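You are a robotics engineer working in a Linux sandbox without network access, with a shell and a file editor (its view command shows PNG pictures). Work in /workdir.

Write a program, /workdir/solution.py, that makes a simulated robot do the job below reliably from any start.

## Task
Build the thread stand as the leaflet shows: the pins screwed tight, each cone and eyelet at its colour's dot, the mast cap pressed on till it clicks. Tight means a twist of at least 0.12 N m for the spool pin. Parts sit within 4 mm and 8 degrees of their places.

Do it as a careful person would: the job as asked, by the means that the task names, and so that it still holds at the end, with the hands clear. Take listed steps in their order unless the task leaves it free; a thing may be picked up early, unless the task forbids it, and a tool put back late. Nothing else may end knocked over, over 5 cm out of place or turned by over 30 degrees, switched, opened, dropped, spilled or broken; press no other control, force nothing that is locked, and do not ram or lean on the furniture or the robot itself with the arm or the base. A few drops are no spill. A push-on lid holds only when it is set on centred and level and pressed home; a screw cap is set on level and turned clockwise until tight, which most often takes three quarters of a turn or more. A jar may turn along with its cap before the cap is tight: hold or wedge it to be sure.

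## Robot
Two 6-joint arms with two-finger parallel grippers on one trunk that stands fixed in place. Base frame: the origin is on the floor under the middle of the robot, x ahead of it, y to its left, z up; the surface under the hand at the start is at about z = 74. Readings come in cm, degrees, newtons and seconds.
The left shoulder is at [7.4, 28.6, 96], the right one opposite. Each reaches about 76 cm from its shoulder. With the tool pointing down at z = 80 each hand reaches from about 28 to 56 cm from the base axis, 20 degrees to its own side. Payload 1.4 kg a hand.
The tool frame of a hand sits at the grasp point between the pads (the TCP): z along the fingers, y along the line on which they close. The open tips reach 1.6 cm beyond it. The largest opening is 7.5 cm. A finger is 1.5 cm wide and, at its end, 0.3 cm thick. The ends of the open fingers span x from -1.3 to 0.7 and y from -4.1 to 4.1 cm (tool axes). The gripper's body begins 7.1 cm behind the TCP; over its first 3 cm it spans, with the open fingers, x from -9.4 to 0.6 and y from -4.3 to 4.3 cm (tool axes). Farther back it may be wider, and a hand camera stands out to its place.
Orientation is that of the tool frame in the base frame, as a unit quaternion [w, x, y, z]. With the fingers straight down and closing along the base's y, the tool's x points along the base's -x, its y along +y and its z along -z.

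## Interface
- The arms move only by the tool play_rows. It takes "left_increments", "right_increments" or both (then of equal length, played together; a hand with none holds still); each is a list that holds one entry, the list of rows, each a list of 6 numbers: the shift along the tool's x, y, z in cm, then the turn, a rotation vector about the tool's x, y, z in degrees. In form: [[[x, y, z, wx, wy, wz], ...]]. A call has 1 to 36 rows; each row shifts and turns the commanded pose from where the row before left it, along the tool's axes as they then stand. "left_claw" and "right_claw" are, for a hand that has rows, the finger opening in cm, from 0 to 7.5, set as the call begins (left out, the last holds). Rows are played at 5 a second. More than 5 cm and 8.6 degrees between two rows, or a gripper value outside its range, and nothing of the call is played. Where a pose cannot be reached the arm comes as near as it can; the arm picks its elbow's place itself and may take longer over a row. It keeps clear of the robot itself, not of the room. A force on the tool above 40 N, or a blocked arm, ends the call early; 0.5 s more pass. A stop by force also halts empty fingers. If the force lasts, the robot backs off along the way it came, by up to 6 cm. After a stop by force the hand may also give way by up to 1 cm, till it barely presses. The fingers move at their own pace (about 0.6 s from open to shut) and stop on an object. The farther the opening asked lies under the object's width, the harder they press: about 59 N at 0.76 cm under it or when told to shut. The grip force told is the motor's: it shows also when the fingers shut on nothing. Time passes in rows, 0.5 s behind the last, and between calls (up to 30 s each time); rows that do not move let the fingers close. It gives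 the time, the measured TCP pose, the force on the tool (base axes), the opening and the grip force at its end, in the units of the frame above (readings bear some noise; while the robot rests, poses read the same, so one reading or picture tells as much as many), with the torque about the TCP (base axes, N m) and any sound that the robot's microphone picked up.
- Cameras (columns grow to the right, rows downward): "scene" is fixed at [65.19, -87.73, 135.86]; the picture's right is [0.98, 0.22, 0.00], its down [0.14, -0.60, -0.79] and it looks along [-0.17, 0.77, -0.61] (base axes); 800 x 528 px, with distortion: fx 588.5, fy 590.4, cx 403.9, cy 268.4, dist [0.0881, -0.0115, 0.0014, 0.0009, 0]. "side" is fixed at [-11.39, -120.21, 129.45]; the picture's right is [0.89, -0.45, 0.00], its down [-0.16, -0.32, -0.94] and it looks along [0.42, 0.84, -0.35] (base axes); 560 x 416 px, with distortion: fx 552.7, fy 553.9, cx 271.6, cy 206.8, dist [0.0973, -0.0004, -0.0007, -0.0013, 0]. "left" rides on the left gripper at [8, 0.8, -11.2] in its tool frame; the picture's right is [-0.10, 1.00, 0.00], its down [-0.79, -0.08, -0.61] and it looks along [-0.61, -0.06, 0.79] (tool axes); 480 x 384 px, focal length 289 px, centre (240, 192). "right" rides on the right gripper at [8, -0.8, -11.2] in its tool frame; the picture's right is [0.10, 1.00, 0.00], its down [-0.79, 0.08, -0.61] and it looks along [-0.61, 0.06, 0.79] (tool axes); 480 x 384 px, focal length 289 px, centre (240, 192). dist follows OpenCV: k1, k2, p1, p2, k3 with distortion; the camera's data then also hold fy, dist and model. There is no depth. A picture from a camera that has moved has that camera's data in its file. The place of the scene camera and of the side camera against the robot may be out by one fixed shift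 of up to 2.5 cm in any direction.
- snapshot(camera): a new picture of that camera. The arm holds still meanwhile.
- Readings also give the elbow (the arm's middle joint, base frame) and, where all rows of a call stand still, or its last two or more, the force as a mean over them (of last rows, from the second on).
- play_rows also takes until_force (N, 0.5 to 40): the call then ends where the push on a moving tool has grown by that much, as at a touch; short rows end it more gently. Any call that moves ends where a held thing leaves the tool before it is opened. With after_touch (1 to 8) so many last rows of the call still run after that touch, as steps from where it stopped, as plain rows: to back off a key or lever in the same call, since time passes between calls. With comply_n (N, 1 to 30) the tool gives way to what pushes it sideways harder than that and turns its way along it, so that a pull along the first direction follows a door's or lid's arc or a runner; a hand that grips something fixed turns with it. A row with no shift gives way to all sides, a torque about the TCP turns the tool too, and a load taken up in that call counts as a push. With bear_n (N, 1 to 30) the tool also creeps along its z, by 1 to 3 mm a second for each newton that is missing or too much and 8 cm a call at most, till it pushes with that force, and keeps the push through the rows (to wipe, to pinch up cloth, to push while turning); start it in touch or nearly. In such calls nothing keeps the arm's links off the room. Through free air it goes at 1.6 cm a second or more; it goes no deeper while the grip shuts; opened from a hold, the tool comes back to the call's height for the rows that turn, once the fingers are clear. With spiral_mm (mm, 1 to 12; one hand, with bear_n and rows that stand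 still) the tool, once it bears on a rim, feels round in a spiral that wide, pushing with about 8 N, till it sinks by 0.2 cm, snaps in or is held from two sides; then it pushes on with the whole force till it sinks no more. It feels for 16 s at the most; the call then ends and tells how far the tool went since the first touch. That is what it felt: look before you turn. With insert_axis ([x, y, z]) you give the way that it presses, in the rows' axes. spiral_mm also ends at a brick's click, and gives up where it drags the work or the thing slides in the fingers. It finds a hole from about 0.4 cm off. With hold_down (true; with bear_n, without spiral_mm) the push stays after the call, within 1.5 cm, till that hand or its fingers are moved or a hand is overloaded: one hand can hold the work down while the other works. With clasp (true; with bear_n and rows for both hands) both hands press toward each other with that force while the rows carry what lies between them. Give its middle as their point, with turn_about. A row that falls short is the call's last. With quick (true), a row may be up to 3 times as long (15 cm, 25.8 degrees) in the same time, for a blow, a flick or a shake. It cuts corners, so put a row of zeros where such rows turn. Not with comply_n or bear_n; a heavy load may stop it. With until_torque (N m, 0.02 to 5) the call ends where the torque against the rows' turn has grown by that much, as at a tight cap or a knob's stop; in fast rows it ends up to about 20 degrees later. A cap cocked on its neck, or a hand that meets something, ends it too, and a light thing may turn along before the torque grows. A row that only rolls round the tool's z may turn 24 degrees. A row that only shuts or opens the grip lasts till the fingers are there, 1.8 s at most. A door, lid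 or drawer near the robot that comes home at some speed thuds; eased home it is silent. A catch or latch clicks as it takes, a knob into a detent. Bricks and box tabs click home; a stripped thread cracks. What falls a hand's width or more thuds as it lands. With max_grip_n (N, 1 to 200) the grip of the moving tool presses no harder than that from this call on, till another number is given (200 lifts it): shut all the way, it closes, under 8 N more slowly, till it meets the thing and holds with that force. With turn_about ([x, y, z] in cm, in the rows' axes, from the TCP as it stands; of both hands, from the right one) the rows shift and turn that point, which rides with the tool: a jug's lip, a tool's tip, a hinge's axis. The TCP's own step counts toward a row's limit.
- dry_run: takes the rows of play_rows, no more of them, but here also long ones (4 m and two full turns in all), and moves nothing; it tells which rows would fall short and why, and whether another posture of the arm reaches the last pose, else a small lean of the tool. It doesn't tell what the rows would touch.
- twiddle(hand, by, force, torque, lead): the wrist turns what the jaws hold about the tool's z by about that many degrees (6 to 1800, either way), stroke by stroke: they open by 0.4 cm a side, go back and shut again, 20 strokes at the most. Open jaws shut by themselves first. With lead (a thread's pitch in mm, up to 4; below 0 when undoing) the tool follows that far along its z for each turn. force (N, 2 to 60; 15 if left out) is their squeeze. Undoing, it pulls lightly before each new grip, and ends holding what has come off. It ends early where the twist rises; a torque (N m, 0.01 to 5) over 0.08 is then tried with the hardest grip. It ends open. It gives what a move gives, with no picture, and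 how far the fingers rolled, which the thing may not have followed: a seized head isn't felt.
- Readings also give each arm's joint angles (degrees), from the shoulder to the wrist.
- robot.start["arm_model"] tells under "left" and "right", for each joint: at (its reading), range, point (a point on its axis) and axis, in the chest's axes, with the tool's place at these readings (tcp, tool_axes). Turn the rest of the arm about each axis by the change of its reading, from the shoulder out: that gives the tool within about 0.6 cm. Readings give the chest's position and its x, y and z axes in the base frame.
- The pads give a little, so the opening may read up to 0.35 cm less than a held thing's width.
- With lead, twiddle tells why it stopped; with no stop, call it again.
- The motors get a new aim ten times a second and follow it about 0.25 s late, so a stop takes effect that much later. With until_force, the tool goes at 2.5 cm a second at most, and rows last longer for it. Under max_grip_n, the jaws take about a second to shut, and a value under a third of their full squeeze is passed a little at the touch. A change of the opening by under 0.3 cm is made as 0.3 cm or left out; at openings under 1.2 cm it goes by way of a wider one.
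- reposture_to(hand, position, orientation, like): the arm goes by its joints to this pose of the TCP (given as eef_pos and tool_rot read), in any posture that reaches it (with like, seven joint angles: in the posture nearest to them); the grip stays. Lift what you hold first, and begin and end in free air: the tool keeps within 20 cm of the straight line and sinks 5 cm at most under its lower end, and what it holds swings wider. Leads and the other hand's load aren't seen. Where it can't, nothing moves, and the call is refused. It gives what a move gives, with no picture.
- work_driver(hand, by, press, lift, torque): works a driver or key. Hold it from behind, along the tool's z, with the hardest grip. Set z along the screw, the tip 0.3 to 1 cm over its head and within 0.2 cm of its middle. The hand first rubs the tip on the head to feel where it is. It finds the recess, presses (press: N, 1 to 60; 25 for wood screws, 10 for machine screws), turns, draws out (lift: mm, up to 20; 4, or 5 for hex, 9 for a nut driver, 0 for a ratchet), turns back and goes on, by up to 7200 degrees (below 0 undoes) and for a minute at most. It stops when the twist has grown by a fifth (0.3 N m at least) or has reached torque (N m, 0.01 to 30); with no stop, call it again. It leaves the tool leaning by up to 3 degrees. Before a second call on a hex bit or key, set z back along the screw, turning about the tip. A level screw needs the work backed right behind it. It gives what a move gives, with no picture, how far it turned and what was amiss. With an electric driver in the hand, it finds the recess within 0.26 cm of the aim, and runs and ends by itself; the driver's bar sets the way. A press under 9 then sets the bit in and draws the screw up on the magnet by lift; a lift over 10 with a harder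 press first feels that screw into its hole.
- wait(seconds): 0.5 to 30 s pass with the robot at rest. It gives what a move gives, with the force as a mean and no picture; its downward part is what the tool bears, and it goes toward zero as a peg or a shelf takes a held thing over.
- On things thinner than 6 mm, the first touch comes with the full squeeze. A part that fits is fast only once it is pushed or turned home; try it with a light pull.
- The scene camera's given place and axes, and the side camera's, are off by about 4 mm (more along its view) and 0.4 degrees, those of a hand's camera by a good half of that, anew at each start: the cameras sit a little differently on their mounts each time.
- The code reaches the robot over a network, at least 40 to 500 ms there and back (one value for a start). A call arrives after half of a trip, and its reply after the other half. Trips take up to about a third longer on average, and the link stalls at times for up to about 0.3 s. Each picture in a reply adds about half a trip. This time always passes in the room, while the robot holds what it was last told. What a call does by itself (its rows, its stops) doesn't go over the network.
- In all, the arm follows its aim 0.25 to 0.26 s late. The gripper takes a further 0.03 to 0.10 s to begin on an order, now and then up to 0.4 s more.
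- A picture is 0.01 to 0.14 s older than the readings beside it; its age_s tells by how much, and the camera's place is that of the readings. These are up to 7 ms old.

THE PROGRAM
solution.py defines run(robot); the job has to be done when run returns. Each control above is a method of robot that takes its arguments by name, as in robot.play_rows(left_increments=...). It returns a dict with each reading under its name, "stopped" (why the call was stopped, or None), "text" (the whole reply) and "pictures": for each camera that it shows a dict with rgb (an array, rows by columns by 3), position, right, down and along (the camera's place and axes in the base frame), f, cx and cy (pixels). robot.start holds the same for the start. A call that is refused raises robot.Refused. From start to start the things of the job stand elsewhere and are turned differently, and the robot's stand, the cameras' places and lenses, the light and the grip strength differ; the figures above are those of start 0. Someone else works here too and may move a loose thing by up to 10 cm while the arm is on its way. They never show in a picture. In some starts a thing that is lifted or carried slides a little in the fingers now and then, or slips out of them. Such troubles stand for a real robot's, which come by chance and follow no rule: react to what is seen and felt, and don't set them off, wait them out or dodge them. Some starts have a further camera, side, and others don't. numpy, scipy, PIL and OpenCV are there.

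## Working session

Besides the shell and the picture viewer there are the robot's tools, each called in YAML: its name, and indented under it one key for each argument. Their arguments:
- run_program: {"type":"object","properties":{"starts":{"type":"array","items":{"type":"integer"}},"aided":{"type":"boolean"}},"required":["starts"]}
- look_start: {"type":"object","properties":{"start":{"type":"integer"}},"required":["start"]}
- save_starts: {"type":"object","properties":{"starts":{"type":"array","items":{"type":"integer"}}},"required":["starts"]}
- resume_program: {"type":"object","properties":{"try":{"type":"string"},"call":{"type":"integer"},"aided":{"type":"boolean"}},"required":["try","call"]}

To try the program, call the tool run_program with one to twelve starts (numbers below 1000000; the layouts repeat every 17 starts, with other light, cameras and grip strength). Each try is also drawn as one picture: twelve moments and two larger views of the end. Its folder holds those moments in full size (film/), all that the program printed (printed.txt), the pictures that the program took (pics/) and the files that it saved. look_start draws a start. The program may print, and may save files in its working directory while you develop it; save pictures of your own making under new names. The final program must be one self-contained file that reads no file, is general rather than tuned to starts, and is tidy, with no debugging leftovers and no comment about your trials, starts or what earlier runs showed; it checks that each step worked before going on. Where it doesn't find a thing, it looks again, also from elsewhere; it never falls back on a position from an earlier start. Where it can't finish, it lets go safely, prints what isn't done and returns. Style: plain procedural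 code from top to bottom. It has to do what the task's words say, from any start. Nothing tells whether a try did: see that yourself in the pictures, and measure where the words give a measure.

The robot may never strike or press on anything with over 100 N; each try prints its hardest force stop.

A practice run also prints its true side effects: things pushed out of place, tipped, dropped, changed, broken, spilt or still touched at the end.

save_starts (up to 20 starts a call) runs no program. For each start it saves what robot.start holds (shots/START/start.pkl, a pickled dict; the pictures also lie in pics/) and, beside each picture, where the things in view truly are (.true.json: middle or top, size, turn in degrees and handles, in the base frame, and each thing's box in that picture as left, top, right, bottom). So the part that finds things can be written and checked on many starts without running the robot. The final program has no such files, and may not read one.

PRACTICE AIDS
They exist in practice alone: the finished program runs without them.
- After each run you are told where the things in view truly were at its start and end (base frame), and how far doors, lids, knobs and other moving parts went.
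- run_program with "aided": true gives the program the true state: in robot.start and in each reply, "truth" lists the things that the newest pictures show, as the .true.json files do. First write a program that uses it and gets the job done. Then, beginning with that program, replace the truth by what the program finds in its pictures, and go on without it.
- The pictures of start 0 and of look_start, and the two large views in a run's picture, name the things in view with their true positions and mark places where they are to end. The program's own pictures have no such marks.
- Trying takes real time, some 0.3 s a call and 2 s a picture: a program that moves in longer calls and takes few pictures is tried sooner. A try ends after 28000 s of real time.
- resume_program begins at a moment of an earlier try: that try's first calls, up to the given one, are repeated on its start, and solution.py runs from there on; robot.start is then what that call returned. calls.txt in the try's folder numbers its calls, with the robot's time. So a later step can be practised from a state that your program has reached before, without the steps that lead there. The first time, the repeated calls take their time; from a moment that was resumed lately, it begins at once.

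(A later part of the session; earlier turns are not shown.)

```bash
cd /workdir && cat src/c_vis.py src/d_cal.py
```

```text
# ---------------------------------------------------------------- shapes

def prism(lo, hi, edges='outline'):
    """A convex solid between two rings. edges: which of its edges to look for in pictures."""
    lo, hi = np.array(lo, float), np.array(hi, float)
    n = np.cross(np.roll(lo, -1, 0) - lo, hi - lo)
    n /= norm(n)[:, None]
    planes = np.r_[np.c_[n, -(n * lo).sum(1)], [[0, 0, -1, lo[0, 2]], [0, 0, 1, -hi[0, 2]]]]
    return dict(lo=lo, hi=hi, planes=planes, edges=edges, flat=hi[0, 2] - lo[0, 2] < .01)


def solid(z0, z1, r0, r1=None, a=0.0, b=0.0, at=(0.0, 0.0), edges='outline'):
    """A cylinder or cone, drawn out by a along x and b along y; a flat mark if z0 == z1."""
    t = (np.arange(40) + .5) * np.pi / 20
    u = np.c_[np.cos(t), np.sin(t)]
    core = at + np.sign(u) * [a, b]
    return prism(np.c_[core + r0 * u, np.full(40, z0)],
                 np.c_[core + (r1 or r0) * u, np.full(40, max(z1, z0 + 1e-3))], edges)


def rectangle(x0, x1, y0, y1, z):
    y0, y1 = sorted((y0, y1))
    return [[x1, y0, z], [x1, y1, z], [x0, y1, z], [x0, y0, z]]


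def box(x0, x1, y0, y1, z0, z1, edges='outline'):
    return prism(rectangle(x0, x1, y0, y1, z0), rectangle(x0, x1, y0, y1, z1), edges)


def gripper(opening, tip=1.4):
    shape = [box(-9.4, .7, -4.4, 4.4, -10, -6.1, None)]
    for s in (1, -1):
        rings = [rectangle(back, .63, s * (opening / 2 + inner), s * (opening / 2 + outer), z)
                 for back, inner, outer, z in ((-9.4, .1, 2.4, -6.1), (-6.3, .1, 2.3, -4.9),
                                               (-3.1, -.03, .76, -1.5), (-1.73 + .907 * tip, -.03, .49 - .186 * tip, tip))]
        shape += [prism(*rings[:2], None), prism(*rings[1:3], None), prism(*rings[2:], 'top')]
    return shape


COLOURS = ('yellow', 'green', 'red', 'blue')
STUDS = np.array([[x, -.8, 1.6] for x in (-12, -4, 4, 12)])
SOCKET = np.array([0, 4.4, 4.4])
BASE = ([solid(.39, 1.6, 2, a=14.4, b=4.13),
         solid(1.6, 4.4, 1.16, a=.48, at=SOCKET[:2], edges='top'),
         solid(4.41, 4.41, .78, a=.48, at=SOCKET[:2])]
        + [solid(1.61, 1.61, .8, at=(x, -5)) for x in STUDS[:, 0]]
        + [solid(1.6, 2.42, .27, at=p[:2]) for p in STUDS])


def hidden(points, eye, planes, slack=0.03):
    """Which of the points a convex solid hides from the eye."""
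    d0 = points @ planes[:, :3].T + planes[:, 3] + slack
    d1 = planes[:, :3] @ eye + planes[:, 3] + slack
    with np.errstate(all='ignore'):
        t = d0 / (d0 - d1)
    enter = np.where(d0 > 0, np.where(d1 > 0, 9, t), 0).max(1)
    leave = np.where((d0 <= 0) & (d1 > 0), t, 1).min(1)
    return enter < leave


def contour(shape, eye, gap):
    """Points along the outlines that the eye sees, their tangents and their solids' numbers."""
    starts, ends, owners = [], [], []
    for k, s in enumerate(shape):
        facing = s['planes'][:, :3] @ eye + s['planes'][:, 3] > 0
        side, lo, hi = facing[:-2], s['lo'], s['hi']
        if s['flat']:
            edges = [(hi, np.roll(hi, -1, 0), np.full(len(hi), facing[-1]))]
        else:
            edges = [(lo, hi, side != np.roll(side, 1)),
                     (hi, np.roll(hi, -1, 0), side != facing[-1]),
                     (lo, np.roll(lo, -1, 0), side != facing[-2])]
            edges = {'outline': edges, 'top': edges[:2], 'foot': edges[::2], 'sides': edges[:1],
                     None: []}[s['edges']]
        for a, b, used in edges:
            starts.append(a[used])
            ends.append(b[used])
            owners.append(np.full(used.sum(), k))
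    starts, ends, owners = map(np.concatenate, (starts, ends, owners))
    length = norm(ends - starts)
    reached = np.cumsum(length)
    at = np.arange(gap / 2, length.sum(), gap)
    i = np.searchsorted(reached, at)
    tangents = (ends - starts)[i] / length[i, None]
    points = ends[i] - tangents * (reached[i] - at)[:, None]
    seen = np.ones(len(points), bool)
    for s in shape:
        if not s['flat']:
            seen[seen] = ~hidden(points[seen], eye, s['planes'])
    return points[seen], tangents[seen], owners[i][seen]


# ---------------------------------------------------------------- pictures

def camera_pose(picture):
    R = np.c_[picture['right'], picture['down'], picture['along']]
    return pose(picture['position'], Rotation.from_matrix(R).as_matrix())


def pixel(view, points):
    """Pixels of points given in the camera's frame."""
    return points[..., :2] / np.maximum(points[..., 2:], .5) * view['f'] + view['centre']


def silhouette(view, shape, C, grow=0):
    """The pixels that a shape covers. C is its pose in the camera's frame."""
    mask = np.zeros(view['rgb'].shape[:2], np.uint8)
    for s in shape:
        points = apply(C, np.r_[s['lo'], s['hi']])
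        if points[:, 2].max() > 1:
            hull = cv2.convexHull(np.round(pixel(view, points) * 8).astype(np.int32))
            cv2.fillConvexPoly(mask, hull, 1, shift=3)
    return cv2.dilate(mask, np.ones((2 * grow + 1,) * 2)) > 0


def tool_in_camera(hand):
    return inv(state['arm'][hand]['camera'])


def make_view(hand, picture, opening):
    smooth = cv2.GaussianBlur(picture['rgb'].astype(np.float32), (0, 0), .7)
    grey = smooth.mean(2, keepdims=True)
    view = dict(hand=hand, rgb=picture['rgb'], f=picture['f'], opening=opening,
                centre=np.array([picture['cx'], picture['cy']]) - .5,
                channels=np.concatenate([grey, 1.3 * (smooth - grey)], 2),
                q=inverse(hand, camera_pose(picture) @ inv(state['mount'][hand])))
    view['eye'] = true_camera(hand, view['q'])
    view['mask'] = silhouette(view, gripper(opening), tool_in_camera(hand), 3)
    view['mask'][300:] = True
    return view


def look(hand):
    picture = state['robot'].snapshot(camera=hand)['pictures'][hand]
    return make_view(hand, picture, width(hand))


def marks(view, shape, C, gap=3.0):
    """Outline points of a shape that are in sight: points, pixels, normals, solids' numbers."""
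    eye = inv(C)[:3, 3]
    points, tangents, owners = contour(shape, eye, gap * max(.8 * norm(eye), 8) / view['f'])
    uv = pixel(view, apply(C, points))
    along = pixel(view, apply(C, points + .01 * tangents)) - uv
    normals = along[:, ::-1] * [1, -1] / (norm(along)[:, None] + 1e-9)
    h, w = view['mask'].shape
    ok = (apply(C, points)[:, 2] > 2) & (uv > 3).all(1) & (uv < [w - 4, h - 4]).all(1)
    ok[ok] = ~view['mask'][uv[ok, 1].astype(int), uv[ok, 0].astype(int)]
    return points[ok], uv[ok], normals[ok], owners[ok]


def find_edges(view, uv, normals, reach):
    """How far along its normal the best edge lies from each pixel, and its contrast."""
    s = np.arange(-reach - 1, reach + 1.01, .5)
    profile = 0
    for aside in (-1, 0, 1):
        at = (uv + aside * normals[:, ::-1] * [1, -1])[:, None] + s[:, None] * normals[:, None]
        profile = profile + cv2.remap(view['channels'], at.astype(np.float32), None,
                                      cv2.INTER_LINEAR, borderMode=cv2.BORDER_REPLICATE) / 3
    step = norm(profile[:, 2:] - profile[:, :-2]) / (profile[..., 0].mean(1)[:, None] + 25)
    before, middle, after, s = step[:, :-2], step[:, 1:-1], step[:, 2:], s[2:-2]
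    score = np.sqrt(middle) * (middle >= np.maximum(before, after)) * np.exp(-.5 * (s / reach) ** 2)
    best = np.arange(len(uv)), score.argmax(1)
    a, b, c = before[best], middle[best], after[best]
    return s[best[1]] + np.clip(.25 * (a - c) / (a - 2 * b + c - 1e-9), -.25, .25), b * (score[best] > 0)


def edge_directions(view):
    """Each pixel's edge direction as a vector of the doubled angle, shorter where it is faint."""
    if 'directions' not in view:
        f = view['channels']
        gx, gy = (cv2.Sobel(f, cv2.CV_32F, *d) / 8 / (f[..., :1] + 25) for d in ((1, 0), (0, 1)))
        xx, yy, xy = (gx * gx).sum(2), (gy * gy).sum(2), (gx * gy).sum(2)
        d = np.dstack([xx - yy, 2 * xy]) / (xx + yy + .03 ** 2)[..., None]
        d[view['mask']] = 0
        view['directions'] = cv2.GaussianBlur(d, (0, 0), 1.2)
    return view['directions']


def best_shift(view, uv, normals, reach):
    """The shift in the picture that lays an outline best on the edges."""
    d = np.pad(edge_directions(view), ((reach, reach), (reach, reach), (0, 0)))
    score = np.zeros((2 * reach + 1,) * 2, np.float32)
    for (u, v), (a, b) in zip(np.round(uv).astype(int), normals):
        score += d[v:v + 2 * reach + 1, u:u + 2 * reach + 1] @ np.float32([a * a - b * b, 2 * a * b])
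    row, column = np.unravel_index(score.argmax(), score.shape)
    return np.array([column - reach, row - reach])


def adjust(matches, x, spread, scale):
    """Robust least squares on (view, place, points, goal pixels, normals, weights)."""
    def misses(y):
        return np.concatenate([((pixel(view, apply(place(y), points)) - goal) * normals).sum(1)
                               for view, place, points, goal, normals, _ in matches])
    weights = np.concatenate([m[5] for m in matches])
    for _ in range(3):
        r = misses(x)
        J = np.array([(misses(x + h) - r) / 1e-3 for h in np.eye(len(x)) * 1e-3]).T
        w = .1 * weights / (1 + (r / scale) ** 2) ** 2 / scale ** 2
        information = J.T @ (J * w[:, None]) + np.diag(spread ** -2.0)
        x = x - np.linalg.solve(information, J.T @ (w * r) + x / spread ** 2)
    return x, information, misses(x), weights


def fit(sights, spread, search=0, reaches=(6, 4, 2.5, 1.5)):
    """Finds the numbers x that lay shapes on the edges in pictures.

    sights holds (view, shape, place), where place(x) is the shape's pose in the camera's frame.
    Returns x, the share of the outlines that lies on edges, and the information about x.
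    """
    spread = np.array(spread, float)
    x = np.zeros(len(spread))
    for reach in ([None] if search else []) + list(reaches):
        matches = []
        for view, shape, place in sights:
            points, uv, normals, _ = marks(view, shape, place(x))
            if len(points) < 8:
                continue
            if reach is None:
                goal = uv + best_shift(view, uv, normals, search)
                matches += [(view, place, points, goal, np.tile(e, (len(uv), 1)), np.full(len(uv), 1e4))
                            for e in np.eye(2)]
            else:
                off, contrast = find_edges(view, uv, normals, reach)
                matches.append((view, place, points, uv + off[:, None] * normals, normals,
                                np.clip((contrast - .015) / .08, 0, 1)))
        if not matches:
            return x, 0.0, np.diag(spread ** -2.0)
        x, information, r, weights = adjust(matches, x, spread, .6 * reach if reach else 100)
    return x, np.mean((abs(r) < .7) * np.minimum(3 * weights, 1)), information


# ---------------------------------------------------------------- calibration

def aim(hand, target, distance, toward, tilt, off_axis=22):
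    """A pose from which the hand camera sees the target in the clear part of its picture."""
    R = tool((0, 0, 0), toward, tilt)[:3, :3]
    sight = state['mount'][hand][:3, 3] + distance * rot(Y, -off_axis)[:, 2]
    return pose(target - R @ sight, R)


def measure_fingers(hand):
    """Measures where the open fingers lie in the camera's frame."""
    view = look(hand)
    view['mask'][:] = False
    view['mask'][200:] = True
    C = tool_in_camera(hand)
    x, match, information = fit([(view, gripper(view['opening']), lambda x: twist(x) @ C)],
                                [1] * 6, search=8, reaches=(4, 3, 2, 1.5))
    return twist(x) @ C, match, information


def measure_base(view, base, spread):
    """The base's pose in the camera's frame, with the match and the information."""
    best = None
    for turn, depth in ((0, 0), (3, 0), (-3, 0), (0, 1.2), (0, -1.2), (6, 0), (-6, 0)):
        C = twist([0, 0, depth, 0, 0, turn]) @ inv(true_camera(view['hand'], view['q'])) @ base
        x, match, information = fit([(view, BASE, lambda x: twist(x) @ C)],
                                    np.repeat([.4 * spread, spread], 3), search=int(12 * spread),
                                    reaches=(10, 10, 7, 7, 5, 3, 2, 1.5)[4 * (spread < 1.5):])
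        if best is None or match > best[1]:
            best = twist(x) @ C, match, information
        if match > .85 or spread < 1.5:
            break
    return best


def bundle(fingers, sightings, base):
    """Both arms' errors and the base's place that best explain all the measurements."""
    def weigh(measured, expected):
        C, _, information = measured
        spread = np.linalg.inv(information) + np.diag([.03] * 3 + [.06] * 3) ** 2
        return np.linalg.solve(np.linalg.cholesky(spread), untwist(C @ inv(expected)))

    def misses(x):
        for i, hand in enumerate(SIDE):
            e = ERROR_MEAN + ERROR_SPREAD * x[20 * i:20 * i + 20] + x[43] * np.eye(20)[8]
            state['arm'][hand] = arm_model(hand, e)
        place = base @ upright(*x[40:43], 0)
        r = [weigh(m, tool_in_camera(hand)) for hand, m in fingers]
        r += [weigh(m, inv(true_camera(v['hand'], v['q'])) @ place) for v, m in sightings]
        return np.concatenate(r + [x[:40], x[40:] / [3, 3, 10, .5]])

    start = np.concatenate([(state['arm'][hand]['error'] - ERROR_MEAN) / ERROR_SPREAD for hand in SIDE])
    x = least_squares(misses, np.r_[start, 0, 0, 0, 0], loss='soft_l1', f_scale=2.5, ftol=1e-4).x
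    misses(x)
    return base @ upright(*x[40:43], 0)


def calibration_poses(hand, base, count=7):
    """Postures that differ widely and show the whole base."""
    target = apply(base, [0, 0, 1.6])
    ends = apply(base, [[x, y, 1.6] for x in (-9, 9) for y in (-5, 5)])
    options = []
    for toward in range(-120, 121, 10):
        for tilt in range(-30, 51, 10):
            for distance in (26, 32, 38, 44):
                T = aim(hand, target, distance, toward, tilt, 22 if tilt < 15 else 18)
                q = joints_for(hand, T)
                lowest = apply(T, [[0, 0, 2], [-9.4, 0, -4.7], [10, 0, -11]])[:, 2].min()
                seen = apply(inv(T @ state['mount'][hand]), ends)
                seen = seen[:, :2] / seen[:, 2:]
                if (margin(q) > 6 and lowest > TABLE + 14.5 and 20 < T[0, 3] < 58 and T[2, 3] < 106
                        and T[1, 3] * SIDE[hand] > -18 and abs(seen[:, 0]).max() < .85
                        and seen[:, 1].min() > -.72):
                    options.append(q)
    options = np.array(options)
    weight = np.array([1, 1, 1, 1.5, 1.5, .7])
    chosen = [options[norm(options[:, 4:]).argmin()]]
    while len(chosen) < count:
        chosen.append(options[np.min([norm((options - q) * weight) for q in chosen], 0).argmax()])
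    return chosen[:1] + sorted(chosen[1:], key=lambda q: q[5])


def parking(hand):
    return tool((27, 44 * SIDE[hand], 99), 15 * SIDE[hand], 8)


def calibrate(hand, fingers, sightings, base):
    for k, q in enumerate(calibration_poses(hand, base)):
        go(hand, true_tool(hand, q))
        view = look(hand)
        sightings.append((view, measure_base(view, base, 4 if k < 3 else 2)))
        base = bundle(fingers, [s for s in sightings if s[1][1] > .7], base)
    go(hand, parking(hand))
    return base


def begin(robot):
    state.update(robot=robot, reply=robot.start, mount={}, arm={}, told={}, lays={}, parts=[],
                 strange=np.zeros((0, 3)), busy=None)
    for hand in SIDE:
        state['mount'][hand] = inv(read_pose(hand)) @ camera_pose(robot.start['pictures'][hand])
        state['told'][hand] = read_pose(hand)
        state['arm'][hand] = arm_model(hand, ERROR_MEAN)
```

```bash
cd /workdir && cat src/e_parts.py src/f_find.py
```

```text
# ---------------------------------------------------------------- the parts

PIN = [solid(0, 1.4, 1.09), solid(1.4, 7.75, .3, edges='sides'), solid(7.75, 8, .3, .16, edges='top')]
HOLDER = [solid(0, .32, 2.74), solid(.33, .33, 2.74), solid(.32, 3.72, 1.95, 1.68, edges='sides'),
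          solid(3.72, 4.38, 1.68, 1.37, edges='sides'), solid(4.39, 4.39, 1.37), solid(4.39, 4.39, .36)]
CONE = [solid(0, 1.05, 2.25), solid(1.05, 9.8, 2.78, 2.05), solid(9.8, 10.2, 2.05, 1.73),
        solid(10.2, 11, 1.46, 1.42, edges='top'), solid(11.01, 11.01, 1.16)]
TUBE = [solid(0, 12.5, .69, a=.5), solid(12.51, 12.51, .45, a=.5)]
EXTENSION = [solid(0, .3, .26, .41, a=.5, edges='foot'), solid(.3, 2.4, .41, a=.5, edges='sides'),
             solid(2.4, 10.4, .7, a=.5), solid(10.4, 11.8, .38, a=.5, edges='top'),
             solid(11.8, 12.6, .27, edges='top')]
GUIDE = ([solid(0, 1.4, .92, a=.48, edges='top'), solid(1.41, 1.41, .42, a=.48)]
         + [prism(rectangle(*x, -.38, .38, .59), rectangle(*x, -.38, .38, .6))
            for x in ((-12.95, -1.4), (1.4, 12.95))]
         + [solid(0, .6, .74, at=(x, -1.04)) for x in STUDS[:, 0]]
         + [solid(.61, .61, .27, at=(x, -1.04)) for x in STUDS[:, 0]])
CAP = [solid(0, 1.45, .92), solid(1.45, 1.8, .92, .68, edges='top')]


def posed(shape, T, edges=True):
    """A shape at a pose; without edges it only hides things."""
    return [dict(s, lo=apply(T, s['lo']), hi=apply(T, s['hi']), planes=s['planes'] @ inv(T),
                 edges=s['edges'] if edges else None) for s in shape if edges or not s['flat']]


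def skin(shape):
    """Points about a centimetre apart on a shape's sides and tops."""
    points = []
    for s in shape:
        lo, hi = s['lo'], s['hi']
        rings = [hi + (lo - hi) * t for t in np.linspace(0, 1, int(hi[0, 2] - lo[0, 2]) + 2)]
        rings += [hi + (hi.mean(0) - hi) * t for t in np.linspace(0, 1, 8)]
        points += [r + (np.roll(r, -1, 0) - r) * t for r in rings for t in np.linspace(0, 1, 30)]
    points = np.concatenate(points)
    return points[np.unique(np.round(points / .9), axis=0, return_index=True)[1]]


def hand_body(opening, part=None):
    """Faces and corners of boxes round the hand, its camera and the part that it holds."""
    solids = gripper(opening) + [box(-8, -.8, -3.6, 3.6, -19, -10), box(0, 8, -1.5, 1.5, -14, -11.4),
                                 box(7.8, 10.5, -2.1, 2.1, -13.8, -10.9)]
    corners = np.array([np.r_[s['lo'], s['hi']] for s in solids])
    corners[..., 2] = np.minimum(corners[..., 2], .5)          # the very tips may touch the table
    planes = np.array([s['planes'] for s in solids])
    if part:
        s = box(*np.c_[SKINS[part['kind']].min(0), SKINS[part['kind']].max(0)].ravel())
        planes = np.r_[planes, [s['planes'] @ inv(part['held'])]]
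        corners = np.r_[corners, [apply(part['held'], np.r_[s['lo'], s['hi']])]]
    return planes, corners


def grasp(height, toward, tilt, depth, across, cost=0.0, at=(0, 0)):
    """A way to hold a part: at a height on its axis, so deep along the fingers, so wide."""
    G = tool((*at, height), toward, tilt) @ pose((.4 * max(1 - depth, 0), 0, -depth))
    return dict(pose=G, across=across, opening=across + 1.8, body=hand_body(across + 1.8), cost=cost)


RACK = [box(-6.2, 6.2, -2.6, 2.6, 0, .8)] + [solid(.8, 3, 1.25, a=.5, at=(x, 0)) for x in (-3.2, 3.2)]
IN_RACK = dict(tube=pose((-3.2, 0, .78)), extension=pose((3.2, 0, .78)))
FULL_RACK = RACK + posed(TUBE, IN_RACK['tube']) + posed(EXTENSION, IN_RACK['extension'])
SHAPES = dict(base=BASE, pin=PIN, holder=HOLDER, cone=CONE, tube=TUBE, extension=EXTENSION,
              guide=GUIDE, cap=CAP, rack=RACK, full_rack=FULL_RACK)
SKINS = {kind: skin(shape) for kind, shape in SHAPES.items()}
LOOKS = dict(holder=['white'], cone=COLOURS, extension=['dark'], cap=['orange'])
# The tilts at which a part can rest, and the turns about its axis that leave it the same.
TILTS = dict(pin=[0, 97], holder=[0, 107.3, 180], cone=[0, 94.8], cap=[0, 90, 180], tube=[90],
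             extension=[90], guide=[0])
ROUND = range(0, 360, 15)
SPINS = dict(base=[0], pin=ROUND, holder=ROUND, cone=ROUND, tube=[0, 180], extension=[0, 180],
             guide=[0], cap=ROUND)
SQUEEZE = dict(base=200, pin=38, holder=30, cone=20, tube=45, extension=45, guide=45, cap=200)

NUT_GRASPS = [grasp(.8 + t / 130, 0, t, 1, 2.15, t / 15) for t in (0, 10, 20, 30, 40)]
GRASPS = dict(
    base=[grasp(3.2, a, t, .6, 3.25, abs(t - 20) / 40, SOCKET[:2]) for a in (90, 270) for t in range(0, 56, 5)],
    pin=NUT_GRASPS + [grasp(5.9, 0, 66, 1.1, .6), grasp(4.8, 0, -52, 1.3, .6, .5), grasp(4.8, 0, -60, 1.2, .6, .5)]
    + [grasp(3.6, 0, t + a, .8 + t / 130, .6) for a in (97, -97) for t in (0, 20, 40)],
    holder=[grasp(2.6, 0, t, .4, 3.5, abs(t - 25) / 40) for t in range(-5, 56, 10)]
    + [grasp(3.5, 0, 60, depth, 3.4, cost) for depth, cost in ((1, 3), (1.7, 12))]
    + [grasp(2.8, 0, t, .4, 3.5, 2) for t in (75, 107, 135, 165, 180, 195, -107, -75, -60)],
    cone=[grasp(8, 0, t, -.4, 4.4, abs(t - 45) / 40) for t in range(5, 76, 10)]
    + [grasp(6, 0, t, -.4, 4.8, 2) for t in (95, 120, -95, -70, -50)],
    tube=[grasp(11, a, t, .3, w, cost + abs(t - 45) / 40)
          for a, w, cost in ((0, 1.4, 0), (90, 2.4, 1)) for t in range(5, 76, 10)]
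    + [grasp(9, 90, t, 1.1, 2.4, 3) for t in (60, 90, 120, -90, -60)],
    extension=[grasp(7.5, a, t, 0, w, cost + abs(t - 50) / 40)
               for a, w, cost in ((0, 1.4, 0), (90, 2.4, 1)) for t in range(5, 76, 10)]
    + [grasp(7, 90, t, 1.1, 2.4, 3) for t in (60, 90, 120, -90, -60)],
    guide=[grasp(.75 + abs(t) / 150, a, t, 1, 1.84, abs(t - 20) / 40) for a in (0, 180) for t in range(-10, 46, 10)]
    + [grasp(1.12 + t / 160, a, t, 1, 2.8, 1 + abs(t - 35) / 40) for a in (90, 270) for t in (15, 25, 35, 40, 45)],
    cap=[grasp(.8 + t / 150, 0, t, 1, 1.84, abs(t - 20) / 40) for t in range(0, 46, 5)]
    + [grasp(.9, 0, t, 1, 1.84, 2) for t in (90, 135, 180, -90, -45)])


# ---------------------------------------------------------------- finding things

PAINTS = dict(yellow=(46, 8, .5), green=(120, 30, .2), red=(3, 11, .4), blue=(221, 20, .3),
              orange=(25, 7, .58))
CELL = .5
GRID = np.stack(np.meshgrid(np.arange(18, 90, CELL), np.arange(-72, 72, CELL), [TABLE], indexing='ij'), -1)[:, :, 0]
WITHIN_REACH = np.minimum(*(norm(GRID[..., :2] - shoulder(hand)[:2]) for hand in SIDE)) < 77


def paint(view, name):
    """How much each pixel looks like a colour, from 0 to 1."""
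    if name not in view:
        hue, vivid, light = cv2.split(cv2.cvtColor(cv2.blur(view['rgb'], (2, 2)).astype(np.float32),
                                                   cv2.COLOR_RGB2HSV))
        if name in PAINTS:
            middle, spread, least = PAINTS[name]
            likeness = np.exp(-.5 * (wrap(hue - middle) / spread) ** 2) * np.clip((vivid - least) / .15, 0, 1)
        elif name == 'white':
            likeness = np.clip((.32 - vivid) / .12, 0, 1) * np.clip((light - 70) / 40, 0, 1)
        else:
            likeness = np.clip((125 - light) / 35, 0, 1) * np.clip((.45 - vivid) / .15, 0, 1)
        view[name] = likeness * ~view['mask']
    return view[name]


def sample(view, image, points):
    """An image's values at a table of places, 0 outside the picture."""
    uv = pixel(view, apply(inv(view['eye']), points)).astype(np.float32)
    return cv2.remap(np.asarray(image, np.float32), uv, None, cv2.INTER_LINEAR)


def in_sight(view, points):
    return sample(view, ~view['mask'], points)


def best_row(maps, slack):
    """The score and the pose of the best row of yellow, green, red and blue spots in maps of the table."""
    size = 2 * int(slack / CELL) + 1
    maps = [cv2.blur(cv2.dilate(m, np.ones((size, size))), (3, 3)) for m in maps]
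    best = 0, np.eye(4)
    for yaw in range(0, 360, 3):
        steps = np.round(np.outer(STUDS[:, 0], rot(Z, yaw)[:2, 0]) / CELL).astype(int)
        score = sum(np.roll(m, -step, (0, 1)) for m, step in zip(maps, steps))
        if score.max() > best[0]:
            best = score.max(), upright(*GRID.reshape(-1, 3)[score.argmax(), :2], yaw)
    return best


def find_base(views):
    """A rough pose of the base from its dots, in pictures of an arm that is not yet calibrated."""
    found = []
    for view in views:
        on_plate = np.clip(4 * cv2.blur(paint(view, 'dark'), (25, 25)) - 1, 0, 1)
        score, row = best_row([sample(view, paint(view, c) * on_plate, GRID + 1.6 * Z) for c in COLOURS], 1)
        found.append((score, view, row @ pose(5 * Y)))
    for _, view, base in sorted(found, key=lambda f: -f[0])[:6]:
        sighting = measure_base(view, base, 3)
        if sighting[1] > .65:
            return base, (view, sighting)


def best_views(views, p, count):
    """The nearest views that show a place."""
    around = [p + [[0, 0, 0], [3, 0, 0], [-3, 0, 0], [0, 3, 0], [0, -3, 0]]]
    rated = [(in_sight(v, around).mean() / norm(v['eye'][:3, 3] - p), i) for i, v in enumerate(views)]
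    return [views[i] for worth, i in sorted(rated, reverse=True)[:count] if worth > .008]


def on_edges(view, shape, T, shifts):
    """For shifts of a pose, how much of the outline lies on edges and how much is in sight.

    Each is told for the whole outline and for its rims, which a mere straight edge doesn't match.
    """
    points, tangents, _ = contour(shape, apply(inv(T), view['eye'][:3, 3]), .35)
    C = inv(view['eye']) @ T
    a, b = (pixel(view, apply(C, points + .01 * tangents)) - pixel(view, apply(C, points))).T
    across = np.c_[b * b - a * a, -2 * a * b] / (a * a + b * b + 1e-12)[:, None]
    weights = np.c_[np.ones(len(points)), (abs(tangents[:, 2]) < .5) + 1e-6]
    weights /= weights.sum(0)
    places = apply(T, points) + shifts[:, None]
    return (sample(view, edge_directions(view), places) * across).sum(2) @ weights, in_sight(view, places) @ weights


def rating(measures):
    hits, seen = np.sum(measures, 0)
    whole, rims = np.maximum(hits / (seen + .12 * len(measures)), 0).T
    return np.sqrt(whole * (.75 * rims + .25 * whole))


def scan(views, shape, rests, allowed, level=0.0):
    """The poses on the allowed cells at which a shape's outline lies best on edges, the best first."""
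    found = []
    cells = np.argwhere(allowed)
    patches = (cells - cells.min(0, initial=999)) // 24
    for patch in np.unique(patches, axis=0):
        places = GRID[tuple(cells[(patches == patch).all(1)].T)] + level * Z
        middle = places.mean(0)
        seeing = best_views(views, middle, 4)
        for rest in rests if seeing else []:
            score = rating([on_edges(v, shape, shifted(rest, middle), places - middle) for v in seeing])
            for _ in range(3):
                found.append((score.max(), shifted(rest, places[score.argmax()])))
                score = score * (norm(places - places[score.argmax()]) > 3)
    return [T for _, T in sorted(found, key=lambda f: -f[0])]


def locate(views, shape, guess, spread, search=0, reaches=(6, 4, 2.5, 1.5)):
    """A part's pose and match; spread is how far it may lie from the guess along and about the base's axes."""
    middle = pose(guess[:3, 3])

    def moved(x):
        return middle @ twist(x) @ inv(middle) @ guess

    x, match, _ = fit([(v, shape, lambda x, C=inv(v['eye']): C @ moved(x)) for v in views],
                      np.maximum(spread, 1e-3), search, reaches)
    return moved(x), match


def painted(views, kind, T, name):
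    """How much of a part has a colour."""
    inside = [apply(T, SKINS[kind] * [.6, .6, .9])]
    return (sum(sample(v, paint(v, name), inside).mean() for v in views)
            / (sum(in_sight(v, inside).mean() for v in views) + .01))


def likeness(views, kind, T):
    """How well the views show a part of this kind at a pose, from 0 to about 0.7."""
    shifts = (GRID[:5, :5].reshape(-1, 3) - GRID[2, 2]) * .3
    measures = [np.array(on_edges(v, SHAPES[kind], T, shifts)) for v in views]
    measures = sorted((m[:, m[0].sum(1).argmax()] for m in measures), key=lambda m: -m[0].sum())
    score = rating(measures[:max(2, len(views) - 2)])
    if kind in LOOKS:
        score *= min(1, .4 + max(painted(views, kind, T, name) for name in LOOKS[kind]))
    return score


def resting(kind, tilt, yaw):
    """A part's pose on a surface through the origin, with its middle above the origin."""
    R = rot(Z, yaw) @ rot(X, tilt)
    corners = np.concatenate([np.r_[s['lo'], s['hi']] for s in SHAPES[kind]])
    T = pose(R=R) @ pose(-corners[:, 2].max() / 2 * Z)
    return shifted(T, -apply(T, corners)[:, 2].min() * Z)


def rests_of(kind, ways):
    """The poses in which a part may rest, for the likeliest so many ways of lying."""
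    return [resting(kind, tilt, yaw) for tilt in TILTS[kind][:ways]
            for yaw in (ROUND if tilt % 180 or SPINS[kind] != ROUND else [0])]


def centre(part):
    return apply(part['pose'], SKINS[part['kind']][:, 2].max() / 2 * Z)


def points_of(parts):
    return np.concatenate([apply(part['pose'], SKINS[part['kind']]) for part in parts] + [[[0, 0, 0]]])


def apart(part, others):
    """The distances in plan from a part's points to the nearest of the others."""
    return cKDTree(points_of(others)[:, :2]).query(points_of([part])[:-1, :2])[0]


def distance_map(points):
    return cKDTree(points[:, :2]).query(GRID[..., :2], distance_upper_bound=15)[0]


def bare_table(views, base):
    """The cells of the table on which nothing lies: they show no edges and join up round the base."""
    spots = GRID + .7 * Z
    edges = []
    for view in views:
        seen = (in_sight(view, spots) > .99) & (norm(spots - view['eye'][:3, 3]) < 62)
        strength = cv2.dilate(np.maximum(norm(edge_directions(view)), view['mask']), np.ones((3, 3)))
        edges.append(np.where(seen, sample(view, strength, spots), 9))
    edges = np.sort(edges, 0)
    low = np.take_along_axis(edges, (edges < 9).sum(0, keepdims=True) // 4, 0)[0]
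    regions = cv2.connectedComponents((low < .2).astype(np.uint8), connectivity=4)[1]
    ring = regions[(abs(distance_map(points_of([base])) - 4) < 2) & (regions > 0)]
    return regions == np.bincount(ring).argmax()


def candidates(views, kind, rests, allowed, count, level=0.0):
    """Parts of a kind that the views may show, the likeliest first, each with its score."""
    found = []
    for T in scan(views, SHAPES[kind], rests, allowed, level):
        part = dict(kind=kind, pose=T)
        if len(found) < count and all(norm(centre(part) - centre(p)) > 1.5
                                      or abs(p['pose'] - T)[:3, :3].max() > .6 for p in found):
            found.append(part)
    for part in found:
        seeing = best_views(views, centre(part), 6)
        if seeing:
            part['pose'] = locate(seeing[:4], SHAPES[kind], part['pose'], [.5, .5, 0, 0, 0, 8], reaches=(5, 4, 3, 2))[0]
        part['score'] = likeness(seeing, kind, part['pose']) if seeing else 0
    return sorted(found, key=lambda part: -part['score'])


def find_guide(views, allowed):
    spots = GRID + .6 * Z
    seen = sum(in_sight(v, spots) for v in views)
    _, row = best_row([sum(sample(v, paint(v, c), spots) for v in views) * allowed / (seen + .3) for c in COLOURS], .5)
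    seeing = best_views(views, row[:3, 3], 6)
    T = locate(seeing, GUIDE, row @ pose(1.04 * Y), [1, 1, 0, 0, 0, 3], search=6)[0]
    return [dict(kind='guide', pose=T, score=likeness(seeing, 'guide', T))] if seeing else []


def find_rack(views, allowed):
    """The rack with the mast's two pieces in it, sought round each dark upright thing."""
    found = []
    for part in candidates(views, 'extension', [upright(0, 0, a, .78) for a in (0, 60, 120)], allowed, 4)[:2]:
        rests = [upright(0, 0, a, 0) @ pose(-3.2 * X) for a in ROUND]
        found += candidates(views, 'full_rack', rests, norm(GRID - part['pose'][:3, 3]) < 1.8, 3)
    return sorted(found, key=lambda part: -part['score'])


def spanned(cells):
    outline = cv2.convexHull(np.argwhere(cells)[:, ::-1].astype(np.int32))
    return cv2.fillConvexPoly(np.zeros(cells.shape, np.uint8), outline, 1) > 0


def standing_free(part, others):
    """How surely a small part lies on the table with bare top round it, from 0 to 1."""
    bare, away = state['bare'], distance_map(points_of([part]))
    top = spanned(bare)
    ring = (abs(away - 2.5) < .7) & top & (distance_map(points_of(others)) > 2)
    return min(1, 1.4 * bare[ring].sum() / (ring.sum() + 10)) * ((top & ~bare)[away < .6].sum() / ((away < .6).sum() + 1)) ** 2


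def find_parts(views, base):
    """The loose parts that the views show, each kind in the number that the leaflet names at most."""
    bare = state['bare'] = bare_table(views, base)
    on_table = cv2.blur(bare.astype(np.float32), (29, 29))
    parts = [base]
    for kind, count in dict(guide=1, cone=4, holder=4, cap=1, full_rack=1, pin=4).items():
        allowed = (distance_map(points_of(parts)) > .9) & (on_table > (0 if kind == 'cone' else .08)) & WITHIN_REACH
        if kind == 'guide':
            found = find_guide(views, allowed)
        elif kind == 'full_rack':
            found = find_rack(views, allowed)
        elif kind == 'pin':
            _, blobs, sizes, _ = cv2.connectedComponentsWithStats(
                (allowed & spanned(bare) & ~bare & (on_table > .4)).astype(np.uint8))
            found = [part for k in np.flatnonzero(sizes[:, 4] > 15)[1:]
                     for part in candidates(views, kind, rests_of(kind, 2), blobs == k, min(5 + sizes[k, 4] // 20, 14))]
            for part in found:
                part['score'] *= standing_free(part, parts)
            found.sort(key=lambda part: -part['score'])
        else:
            found = candidates(views, kind, rests_of(kind, 1), allowed, 10)
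        for part in found:
            if count and part['score'] > .17 and np.mean(apart(part, parts) < .7) < .15:
                parts.append(part)
                count -= 1
    return parts
```

```bash
cd /workdir && cat src/g_plan.py src/i_job.py src/x_dev.py src/t14.py src/t15.py src/t16.py src/t11.py
```

```text
# ---------------------------------------------------------------- keeping clear

# Balls round the hand (middle in the tool's frame, radius) that must keep off the robot's body.
HAND_BALLS = np.array([[8.9, 0, -13.1, 3.25], [4.8, 0, -14.2, 5.5], [-4.4, 2.26, -5.7, 7.27],
                       [-4.4, -2.26, -5.7, 7.27], [0, 0, 0, 4.75], [-4.4, 0, -16.6, 5]])


def body_gap(hand, q):
    """How far the hand stays from the trunk's beam and from its own arm's column."""
    p = (forward(hand, q) @ np.c_[HAND_BALLS[:, :3], np.ones(6)].T).swapaxes(-1, -2)[..., :3]
    beam = norm(p - np.clip(p, [-20, -42.3, 80.7], [14.45, 42.3, 85.2]))
    column = norm(p - np.clip(p, shoulder(hand) - 11 * Z, shoulder(hand) + 1.6 * Z)) - 3.5
    return (np.minimum(beam, column) - HAND_BALLS[:, 3]).min(-1)


def awkwardness(hand, T):
    """What it costs to stand at a pose: more near the joints' stops, infinite out of reach."""
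    q = joints_for(hand, T)
    room, gap = margin(q), body_gap(hand, q)
    cost = (6 / np.maximum(room, 1) + (25 / np.maximum(q[..., 2] - 13.8, 1)) ** 2 + (q[..., 4] / 60) ** 2
            + (q[..., 5] / 130) ** 2 + .7 * np.maximum(3 - gap, 0))
    return np.where((room > 1.5) & (gap > .8) & (T[..., 1, 3] * SIDE[hand] > -32), cost, np.inf)


def obstacles(*but):
    return np.r_[points_of([p for p in state['parts'] if not any(p is other for other in but)]), state['strange']]


def over_table(T, body):
    return (T[..., 2, :3] @ body[1].reshape(-1, 3).T).min(-1) + T[..., 2, 3] - TABLE


def gaps(hand, q, body, points):
    """How far each piece of the hand and the arm stays from the points, and the hand from the table."""
    T = true_tool(hand, q)
    _, elbow, bend, wrist = arm_points(hand, q)
    balls = np.array([wrist, bend, .75 * bend + .25 * elbow, .5 * bend + .5 * elbow])
    near = np.r_[points[norm(points - (T[:3, 3] + wrist) / 2) < 24], [[0, 0, 0]]]
    inside = body[0][..., :3] @ apply(inv(T), near).T + body[0][..., 3:]
    return np.r_[inside.max(1).min(1), norm(near - balls[:, None]).min(1) - 4.5, over_table(T, body)]


def crowding(hand, T, rise, body, points):
    """What it costs to come straight down to a pose between the points."""
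    d = np.min([gaps(hand, joints_for(hand, shifted(T, up * Z)), body, points)
                for up in np.linspace(0, rise, int(rise / 3) + 1)], 0)
    return np.inf if d.min() < .2 else (np.maximum(1.8 - d, 0) ** 2).sum() / 2


def raised(hand, q, body):
    """The posture with the shoulder drawn back till the hand passes over the loose parts."""
    while over_table(true_tool(hand, q), body) < 15 and q[1] > -40:
        q = q + [0, -2, .7, 0, 0, 0]
    return q


def route(hand, goal, body, points):
    """A path of joint readings that passes over and between the parts."""
    def room(q):
        return min(gaps(hand, q, body, points).min(), body_gap(hand, q) - .5, margin(q) + 1)

    start = joints(hand)
    random = np.random.default_rng(0)
    (a, room_a), (b, room_b) = ((forward(hand, q)[:3, 3], room(q)) for q in (start, goal))
    best = -np.inf, None
    for attempt in range(-1 if norm(a - b) < 10 else 0, 120):
        vias = [raised(hand, q, body) for q in (start, goal)] if attempt >= 0 else []
        if attempt > 0:
            vias.insert(1, np.mean(vias, 0))
            vias = [q + min(attempt / 20, 1.5) * size * random.normal([0, -3, 3, -2, 0, 0], [6, 7, 9, 9, 5, 5])
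                    for q, size in zip(vias, (1, 1.5, 1))]
        stops = [start] + vias + [goal]
        path = [q for p, r in zip(stops, stops[1:]) for q in swing(hand, p, r, 3)]
        spare = 0
        for q, p in zip(path, forward(hand, np.array(path))[:, :3, 3]):
            spare = min(spare, room(q) - min(2.5, room_a + .15 * norm(p - a), room_b + .15 * norm(p - b)))
            if spare < best[0]:
                break
        best = max(best, (spare, path), key=lambda option: option[0])
        if best[0] > -.3:
            break
    return best[1]


def travel(hand, T, part=None, claw=None):
    """Goes to a pose by a clear way, with the part that the hand holds, if any."""
    for other in SIDE:
        if other != hand and state['busy'] == other:
            travel(other, parking(other))
    body = hand_body(max(width(hand), claw or 0), part)
    state['told'][hand], state['busy'] = read_pose(hand), hand
    return play(hand, route(hand, joints_for(hand, T), body, obstacles(part)), claw)


# ---------------------------------------------------------------- choosing how to move a part

SPOTS = np.array([[x, y, TABLE] for x in np.arange(26, 62, 4.5) for y in np.arange(-45, 46, 4.5)])


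def holds_of(kind):
    return [(hand, g) for hand in SIDE for g in GRASPS[kind]]


def turns_of(kind):
    return pose(R=rot(Z, np.array(SPINS[kind])))


def rise_over(kind, P, T):
    """How far the hand rises from T to have its tips well over a part at P."""
    return np.maximum(apply(P, SKINS[kind])[:, 2].max() + 3.5 - T[..., 2, 3], 4.5)


def hold_costs(kind, P, shifts=np.zeros((1, 3)), rise=None):
    """The costs of holding a part at shifts of a pose: by shift, by hand and grasp, and by spin."""
    costs = np.full((len(shifts), 2 * len(GRASPS[kind]), len(SPINS[kind])), np.inf, np.float32)
    for k, (hand, g) in enumerate(holds_of(kind)):
        T = P @ turns_of(kind) @ g['pose']
        usable = (abs(T[:, 2, 1]) < .1) & (over_table(shifted(T, shifts[0]), g['body']) > .3)
        if usable.any():
            T = T[usable]
            up = np.outer(rise_over(kind, P, T) if rise is None else np.full(len(T), rise), Z)
            low, high = (awkwardness(hand, (pose(shifts)[:, None] @ A).reshape(-1, 4, 4)) for A in (T, shifted(T, up)))
            costs[:, k, usable] = (g['cost'] + .7 * low + .5 * high).reshape(len(shifts), -1)
    return costs


def free_places(part, points):
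    """Poses at which a part can be laid down for a while, their tolls and their costs of holding."""
    kind = part['kind']
    if kind not in state['lays']:
        rests = rests_of(kind, 2)[::1 + (kind != 'guide')]
        state['lays'][kind] = (np.concatenate([shifted(rest, SPOTS) for rest in rests]),
                               np.concatenate([hold_costs(kind, rest, SPOTS) for rest in rests]))
    places, costs = state['lays'][kind]
    edge = cv2.distanceTransform(state['table'].astype(np.uint8), cv2.DIST_L2, 5) * CELL
    cells = ((places[:, :2, :3] @ SKINS[kind][::3].T + places[:, :2, 3:]).swapaxes(1, 2) - GRID[0, 0, :2]) / CELL
    room = cv2.remap(np.minimum(edge - .5, distance_map(points)).astype(np.float32),
                     cells[..., ::-1].astype(np.float32), None, cv2.INTER_LINEAR).min(1)
    tolls = 4 + .6 * np.maximum(5 - room, 0) + 2 * (places[:, 2, 2] < .9) + norm(places[:, :2, 3] - centre(part)[:2]) / 40
    return places[room > 1.5], tolls[room > 1.5], costs[room > 1.5]


def best_chain(costs, tolls, ends):
    """The cheapest moves (from, hold, to) from place 0 to one of the ends, and their cost."""
    total, came = np.r_[0, np.full(len(costs) - 1, np.inf)], np.zeros((len(costs), 2), int)
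    for _ in range(4):
        lifted = total[:, None] + costs
        laid = lifted.min(0) + costs + tolls[:, None]
        hold, better = laid.argmin(1), laid.min(1) < total
        came[better] = np.c_[lifted.argmin(0)[hold], hold][better]
        total = np.minimum(total, laid.min(1))
    chain, place = [], ends[total[ends].argmin()]
    cost = total[place]
    while place and cost < np.inf:
        chain.insert(0, (*came[place], place))
        place = came[place][0]
    return chain, cost


def plan_move(part, seat=None, rise=0.0, hold=None, keep_off=np.zeros((0, 3))):
    """The next move of a part on its way to a seat, by way of free places where one grasp can't do it.

    With no seat the part only goes to a free place away from the points keep_off.
    """
    kind, points = part['kind'], obstacles(part)
    holds, turns = holds_of(kind), turns_of(kind)
    places, tolls, costs = free_places(part, np.r_[points, keep_off])
    places, tolls = np.r_[[part['pose'], part['pose'] if seat is None else seat], places], np.r_[0, 0, tolls]
    costs = np.r_[hold_costs(kind, places[0]), hold_costs(kind, places[1], rise=rise), costs] + 1.5
    for k, (hand, g) in enumerate(holds):
        if seat is None or hold and not (hand == hold[0] and g is hold[1]):
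            costs[1, k] = np.inf
        if 'held' in part and not (hand == part['hand'] and g is part['grasp']):
            costs[0, k] = np.inf
    least, checked = costs.min(2), set()
    while True:
        chain, cost = best_chain(least, tolls, np.arange(2, len(places)) if seat is None else np.array([1]))
        stances = {(n, k, costs[n, k].argmin()) for a, k, b in chain for n in (a, b)}
        if stances <= checked:
            break
        for n, k, spin in stances - checked:
            T = places[n] @ turns[spin] @ holds[k][1]['pose']
            up = rise if n == 1 else rise_over(kind, places[n], T)
            costs[n, k, spin] += crowding(holds[k][0], T, up, holds[k][1]['body'], points) - 1.5
            least[n, k] = costs[n, k].min()
        checked |= stances
    if not chain:
        return dict(cost=np.inf)
    _, k, n = chain[0]
    return dict(cost=cost, part=part, hand=holds[k][0], grasp=holds[k][1], last=len(chain) == 1,
                turn=turns[costs[0, k].argmin()], place=places[n] @ turns[costs[n, k].argmin()])


# ---------------------------------------------------------------- the job

def map_table(views):
    """Notes where the parts and the free table are, and what else stands in the way."""
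    parts = find_parts(views, state['base'])
    for rack in [p for p in parts if p['kind'] == 'full_rack']:
        rack['kind'] = 'rack'
        parts += [dict(kind=kind, pose=rack['pose'] @ T) for kind, T in IN_RACK.items()]
    cones = [p for p in parts if p['kind'] == 'cone']
    shares = [[painted(best_views(views, centre(p), 4), 'cone', p['pose'], c) for c in COLOURS] for p in cones]
    for i, j in zip(*linear_sum_assignment(np.reshape(shares, (-1, 4)), maximize=True)):
        cones[i]['colour'] = COLOURS[j]
    state['parts'] = parts
    state['table'] = state['bare'] | (distance_map(points_of(parts)) < 3) & spanned(state['bare'])
    state['table'] &= GRID[..., 0] > min(centre(p)[0] for p in parts) - 2.5
    known = state['table'] | (distance_map(points_of(parts)) < 4.5)
    inside = cv2.distanceTransform((~known).astype(np.uint8), cv2.DIST_L2, 5) * CELL
    odd = (inside > 1) & (GRID[..., 0] > 55)
    state['strange'] = (GRID + np.minimum(1.6 * inside, 30)[..., None] * Z)[::2, ::2][odd[::2, ::2]]
import pickle, time, os, glob
np.set_printoptions(precision=2,suppress=True,linewidth=200)
TAG=['']; T0=time.time(); NOTES=open('notes.txt','a',buffering=1)
def fmt(a): return f'{a:.2f}' if isinstance(a,(float,np.floating)) else str(a)
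def note(*a): print(*map(fmt,a),file=NOTES)
_command=command
def command(name,**kw):
    r=_command(name,**kw)
    if 'truth' in r: state['truth']=r['truth']
    e={k:str(v)[:110] for k,v in r.items() if not k.startswith(('left_','right_','chest','text','pictures','truth','time')) and 'joints allow' not in k and v is not None}
    if e: note('  !!',r['time'],e)
    return r
def look(hand,tag=None):
    r=state['robot'].snapshot(camera=hand); p=r['pictures'][hand]
    if 'truth' in r: state['truth']=r['truth']
    import inspect
    e=dict(cam=hand,tag=tag or TAG[0] or inspect.stack()[1].function,pic=p,r={k:v for k,v in state['reply'].items() if k not in('text','pictures','truth')},truth=r.get('truth'),
           error={h:state['arm'][h]['error'].copy() for h in SIDE},mount=state['mount'],parts=[{k:v for k,v in p.items() if k!='grasp'} for p in state['parts']])
    with open('log.pkl','ab') as f: pickle.dump(e,f)
    state['n']=state.get('n',0)+1
    if e['tag'] not in('survey','calibrate','watch'): note(f"   [{state['n']-1} {e['tag']} t={state['reply']['time']:.0f}]")
    if hand in SIDE: return make_view(hand,p,width(hand))
def save_state(name): pickle.dump({k:v for k,v in state.items() if k not in('robot','reply','lays','n')},open(f'{name}.pkl','wb'))
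def load_state(robot,path):
    state.update(pickle.load(open(glob.glob(path)[0],'rb'))); state.update(robot=robot,reply=robot.start,lays={})
    state['told']={h:read_pose(h) for h in SIDE}
def start_no(): return int(os.getcwd().split('start')[-1])
def F(hand):
    r=state['reply']; return f"F={np.array(r[hand+'_wrist_force']).round().astype(int)} M={r[hand+'_wrist_torque']} w={width(hand)} g={r[hand+'_grasp_force']:.0f}"
def truth_near(kind,p):
    L=[t for t in state.get('truth') or [] if t['name'].split()[-1]==kind]
    if L:
        t=min(L,key=lambda t:norm(np.array(t['centre'][:2])-p[:2])); return (np.array(t['centre'])-p).round(2),t['yaw'],t['tilt']
def report(part):
    t=state['reply']['time']; note('DONE',part['kind'],f't={t:.1f} real={time.time()-T0:.0f}',truth_near(part['kind'],centre(part))); save_state(f's{t:.1f}')
def guarded(fn):
    import traceback
    try: fn()
    except Exception: note(traceback.format_exc()); print(traceback.format_exc()[-400:])
def run(robot):
    begin(robot); state['truth']=state['truth0']=robot.start['truth']; fingers=[]; views=[]
    for hand in SIDE: park(hand)
    TAG[0]='fingers'
    for hand in SIDE: fingers.append((hand, measure_fingers(hand)))
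    TAG[0]='survey'
    for hand in SIDE: views+=survey(hand); park(hand)
    t=things('thread stand base',state['truth0'])[0]; base=bundle(fingers,[],upright(t['centre'][0]+1,t['centre'][1]-1,t['yaw']+2)); S=[]
    TAG[0]='cal'
    for hand in SIDE: base=calibrate(hand,fingers,S,base)
    S=[(view, max(m, measure_base(view, base, 1), key=lambda m: m[1])) for view, m in S]
    base=state['base']=bundle(fingers,[s for s in S if s[1][1]>.7],base); save_state('cal')
    print((100*np.array([m[1] for _, m in fingers+S])).astype(int),base[:2,3]-t['centre'][:2])
def run(robot):
    load_state(robot,f'/workdir/v/s{start_no()}.pkl')
    def job():
        for stud in STUDS[:2]: screw_on(stud)
    guarded(job)
def run(robot):
    load_state(robot,f'/workdir/v/s{start_no()}.pkl'); TAG[0]='sweep'
    B=state['base']['pose']
    def job():
        for hand in SIDE:
            b=bearing(hand,apply(B,[0,0,0])+[0,3*SIDE[hand],0]); u=rot(Z,b)[:,0]
            for tilt,z in ((5,83),(30,88)):
                for k,q3 in enumerate((90,70,58,50,44,38,33,28,23,33,50)):
                    rs=np.arange(30,70,.05); T=pose(shoulder(hand)*[1,1,0]+np.outer(rs,u)+z*Z,tool((0,0,0),b,tilt)[:3,:3]); q=joints_for(hand,T)
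                    i=abs(q[:,2]-q3).argmin()
                    if margin(q[i])<1: continue
                    if k==0: travel(hand,T[i],claw=0)
                    else: straight(hand,T[i],step=1)
                    play(hand,[inverse(hand,state['told'][hand])]*3); look(hand)
        travel(hand,parking(hand))
    guarded(job)
def run(robot):
    load_state(robot,'/workdir/runs/016_start15/s.pkl'); state['told']={k:read_pose(k) for k in SIDE}
    b=nearest('base',(0,0)); h='right'
    for goal,gs in ((upright(52.5,3,-88),GRASPS['base'][14:]),(upright(47,1,-125),GRASPS['base'][14:])):
        plan=plan_move(b,[(shifted(goal,0*Z),0)],2,[h],gs) or plan_move(b,[(b['pose'],0)],2,[h],gs)
        g=plan['grasp']; G=g['pose']; T=b['pose']@G
        travel(h,T@pose(-BACK*Z),claw=g['across']+2); straight(h,T,step=1); settle(h,T,.1); grip(h,0,max_grip_n=200); print(F(h))
        A=b['pose']; d=untwist(inv(A)@goal)
        for k in range(0,5):
            W=shifted(A@twist(d*k/4),2.2*Z); straight(h,W@G,step=.6); print(k,untwist(inv(W)@here(h)@inv(G)),F(h).split(']',1)[1],tr('thread stand base',np.zeros(2)))
        straight(h,goal@G,step=.5)
        state['told'][h]=read_pose(h); grip(h,g['across']+2); straight(h,told(h)@pose(-BACK*Z)); b['pose']=goal
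        t=tr('thread stand base',np.zeros(2)); print(t); b['pose']=upright(*t[0][:2],t[1])
```

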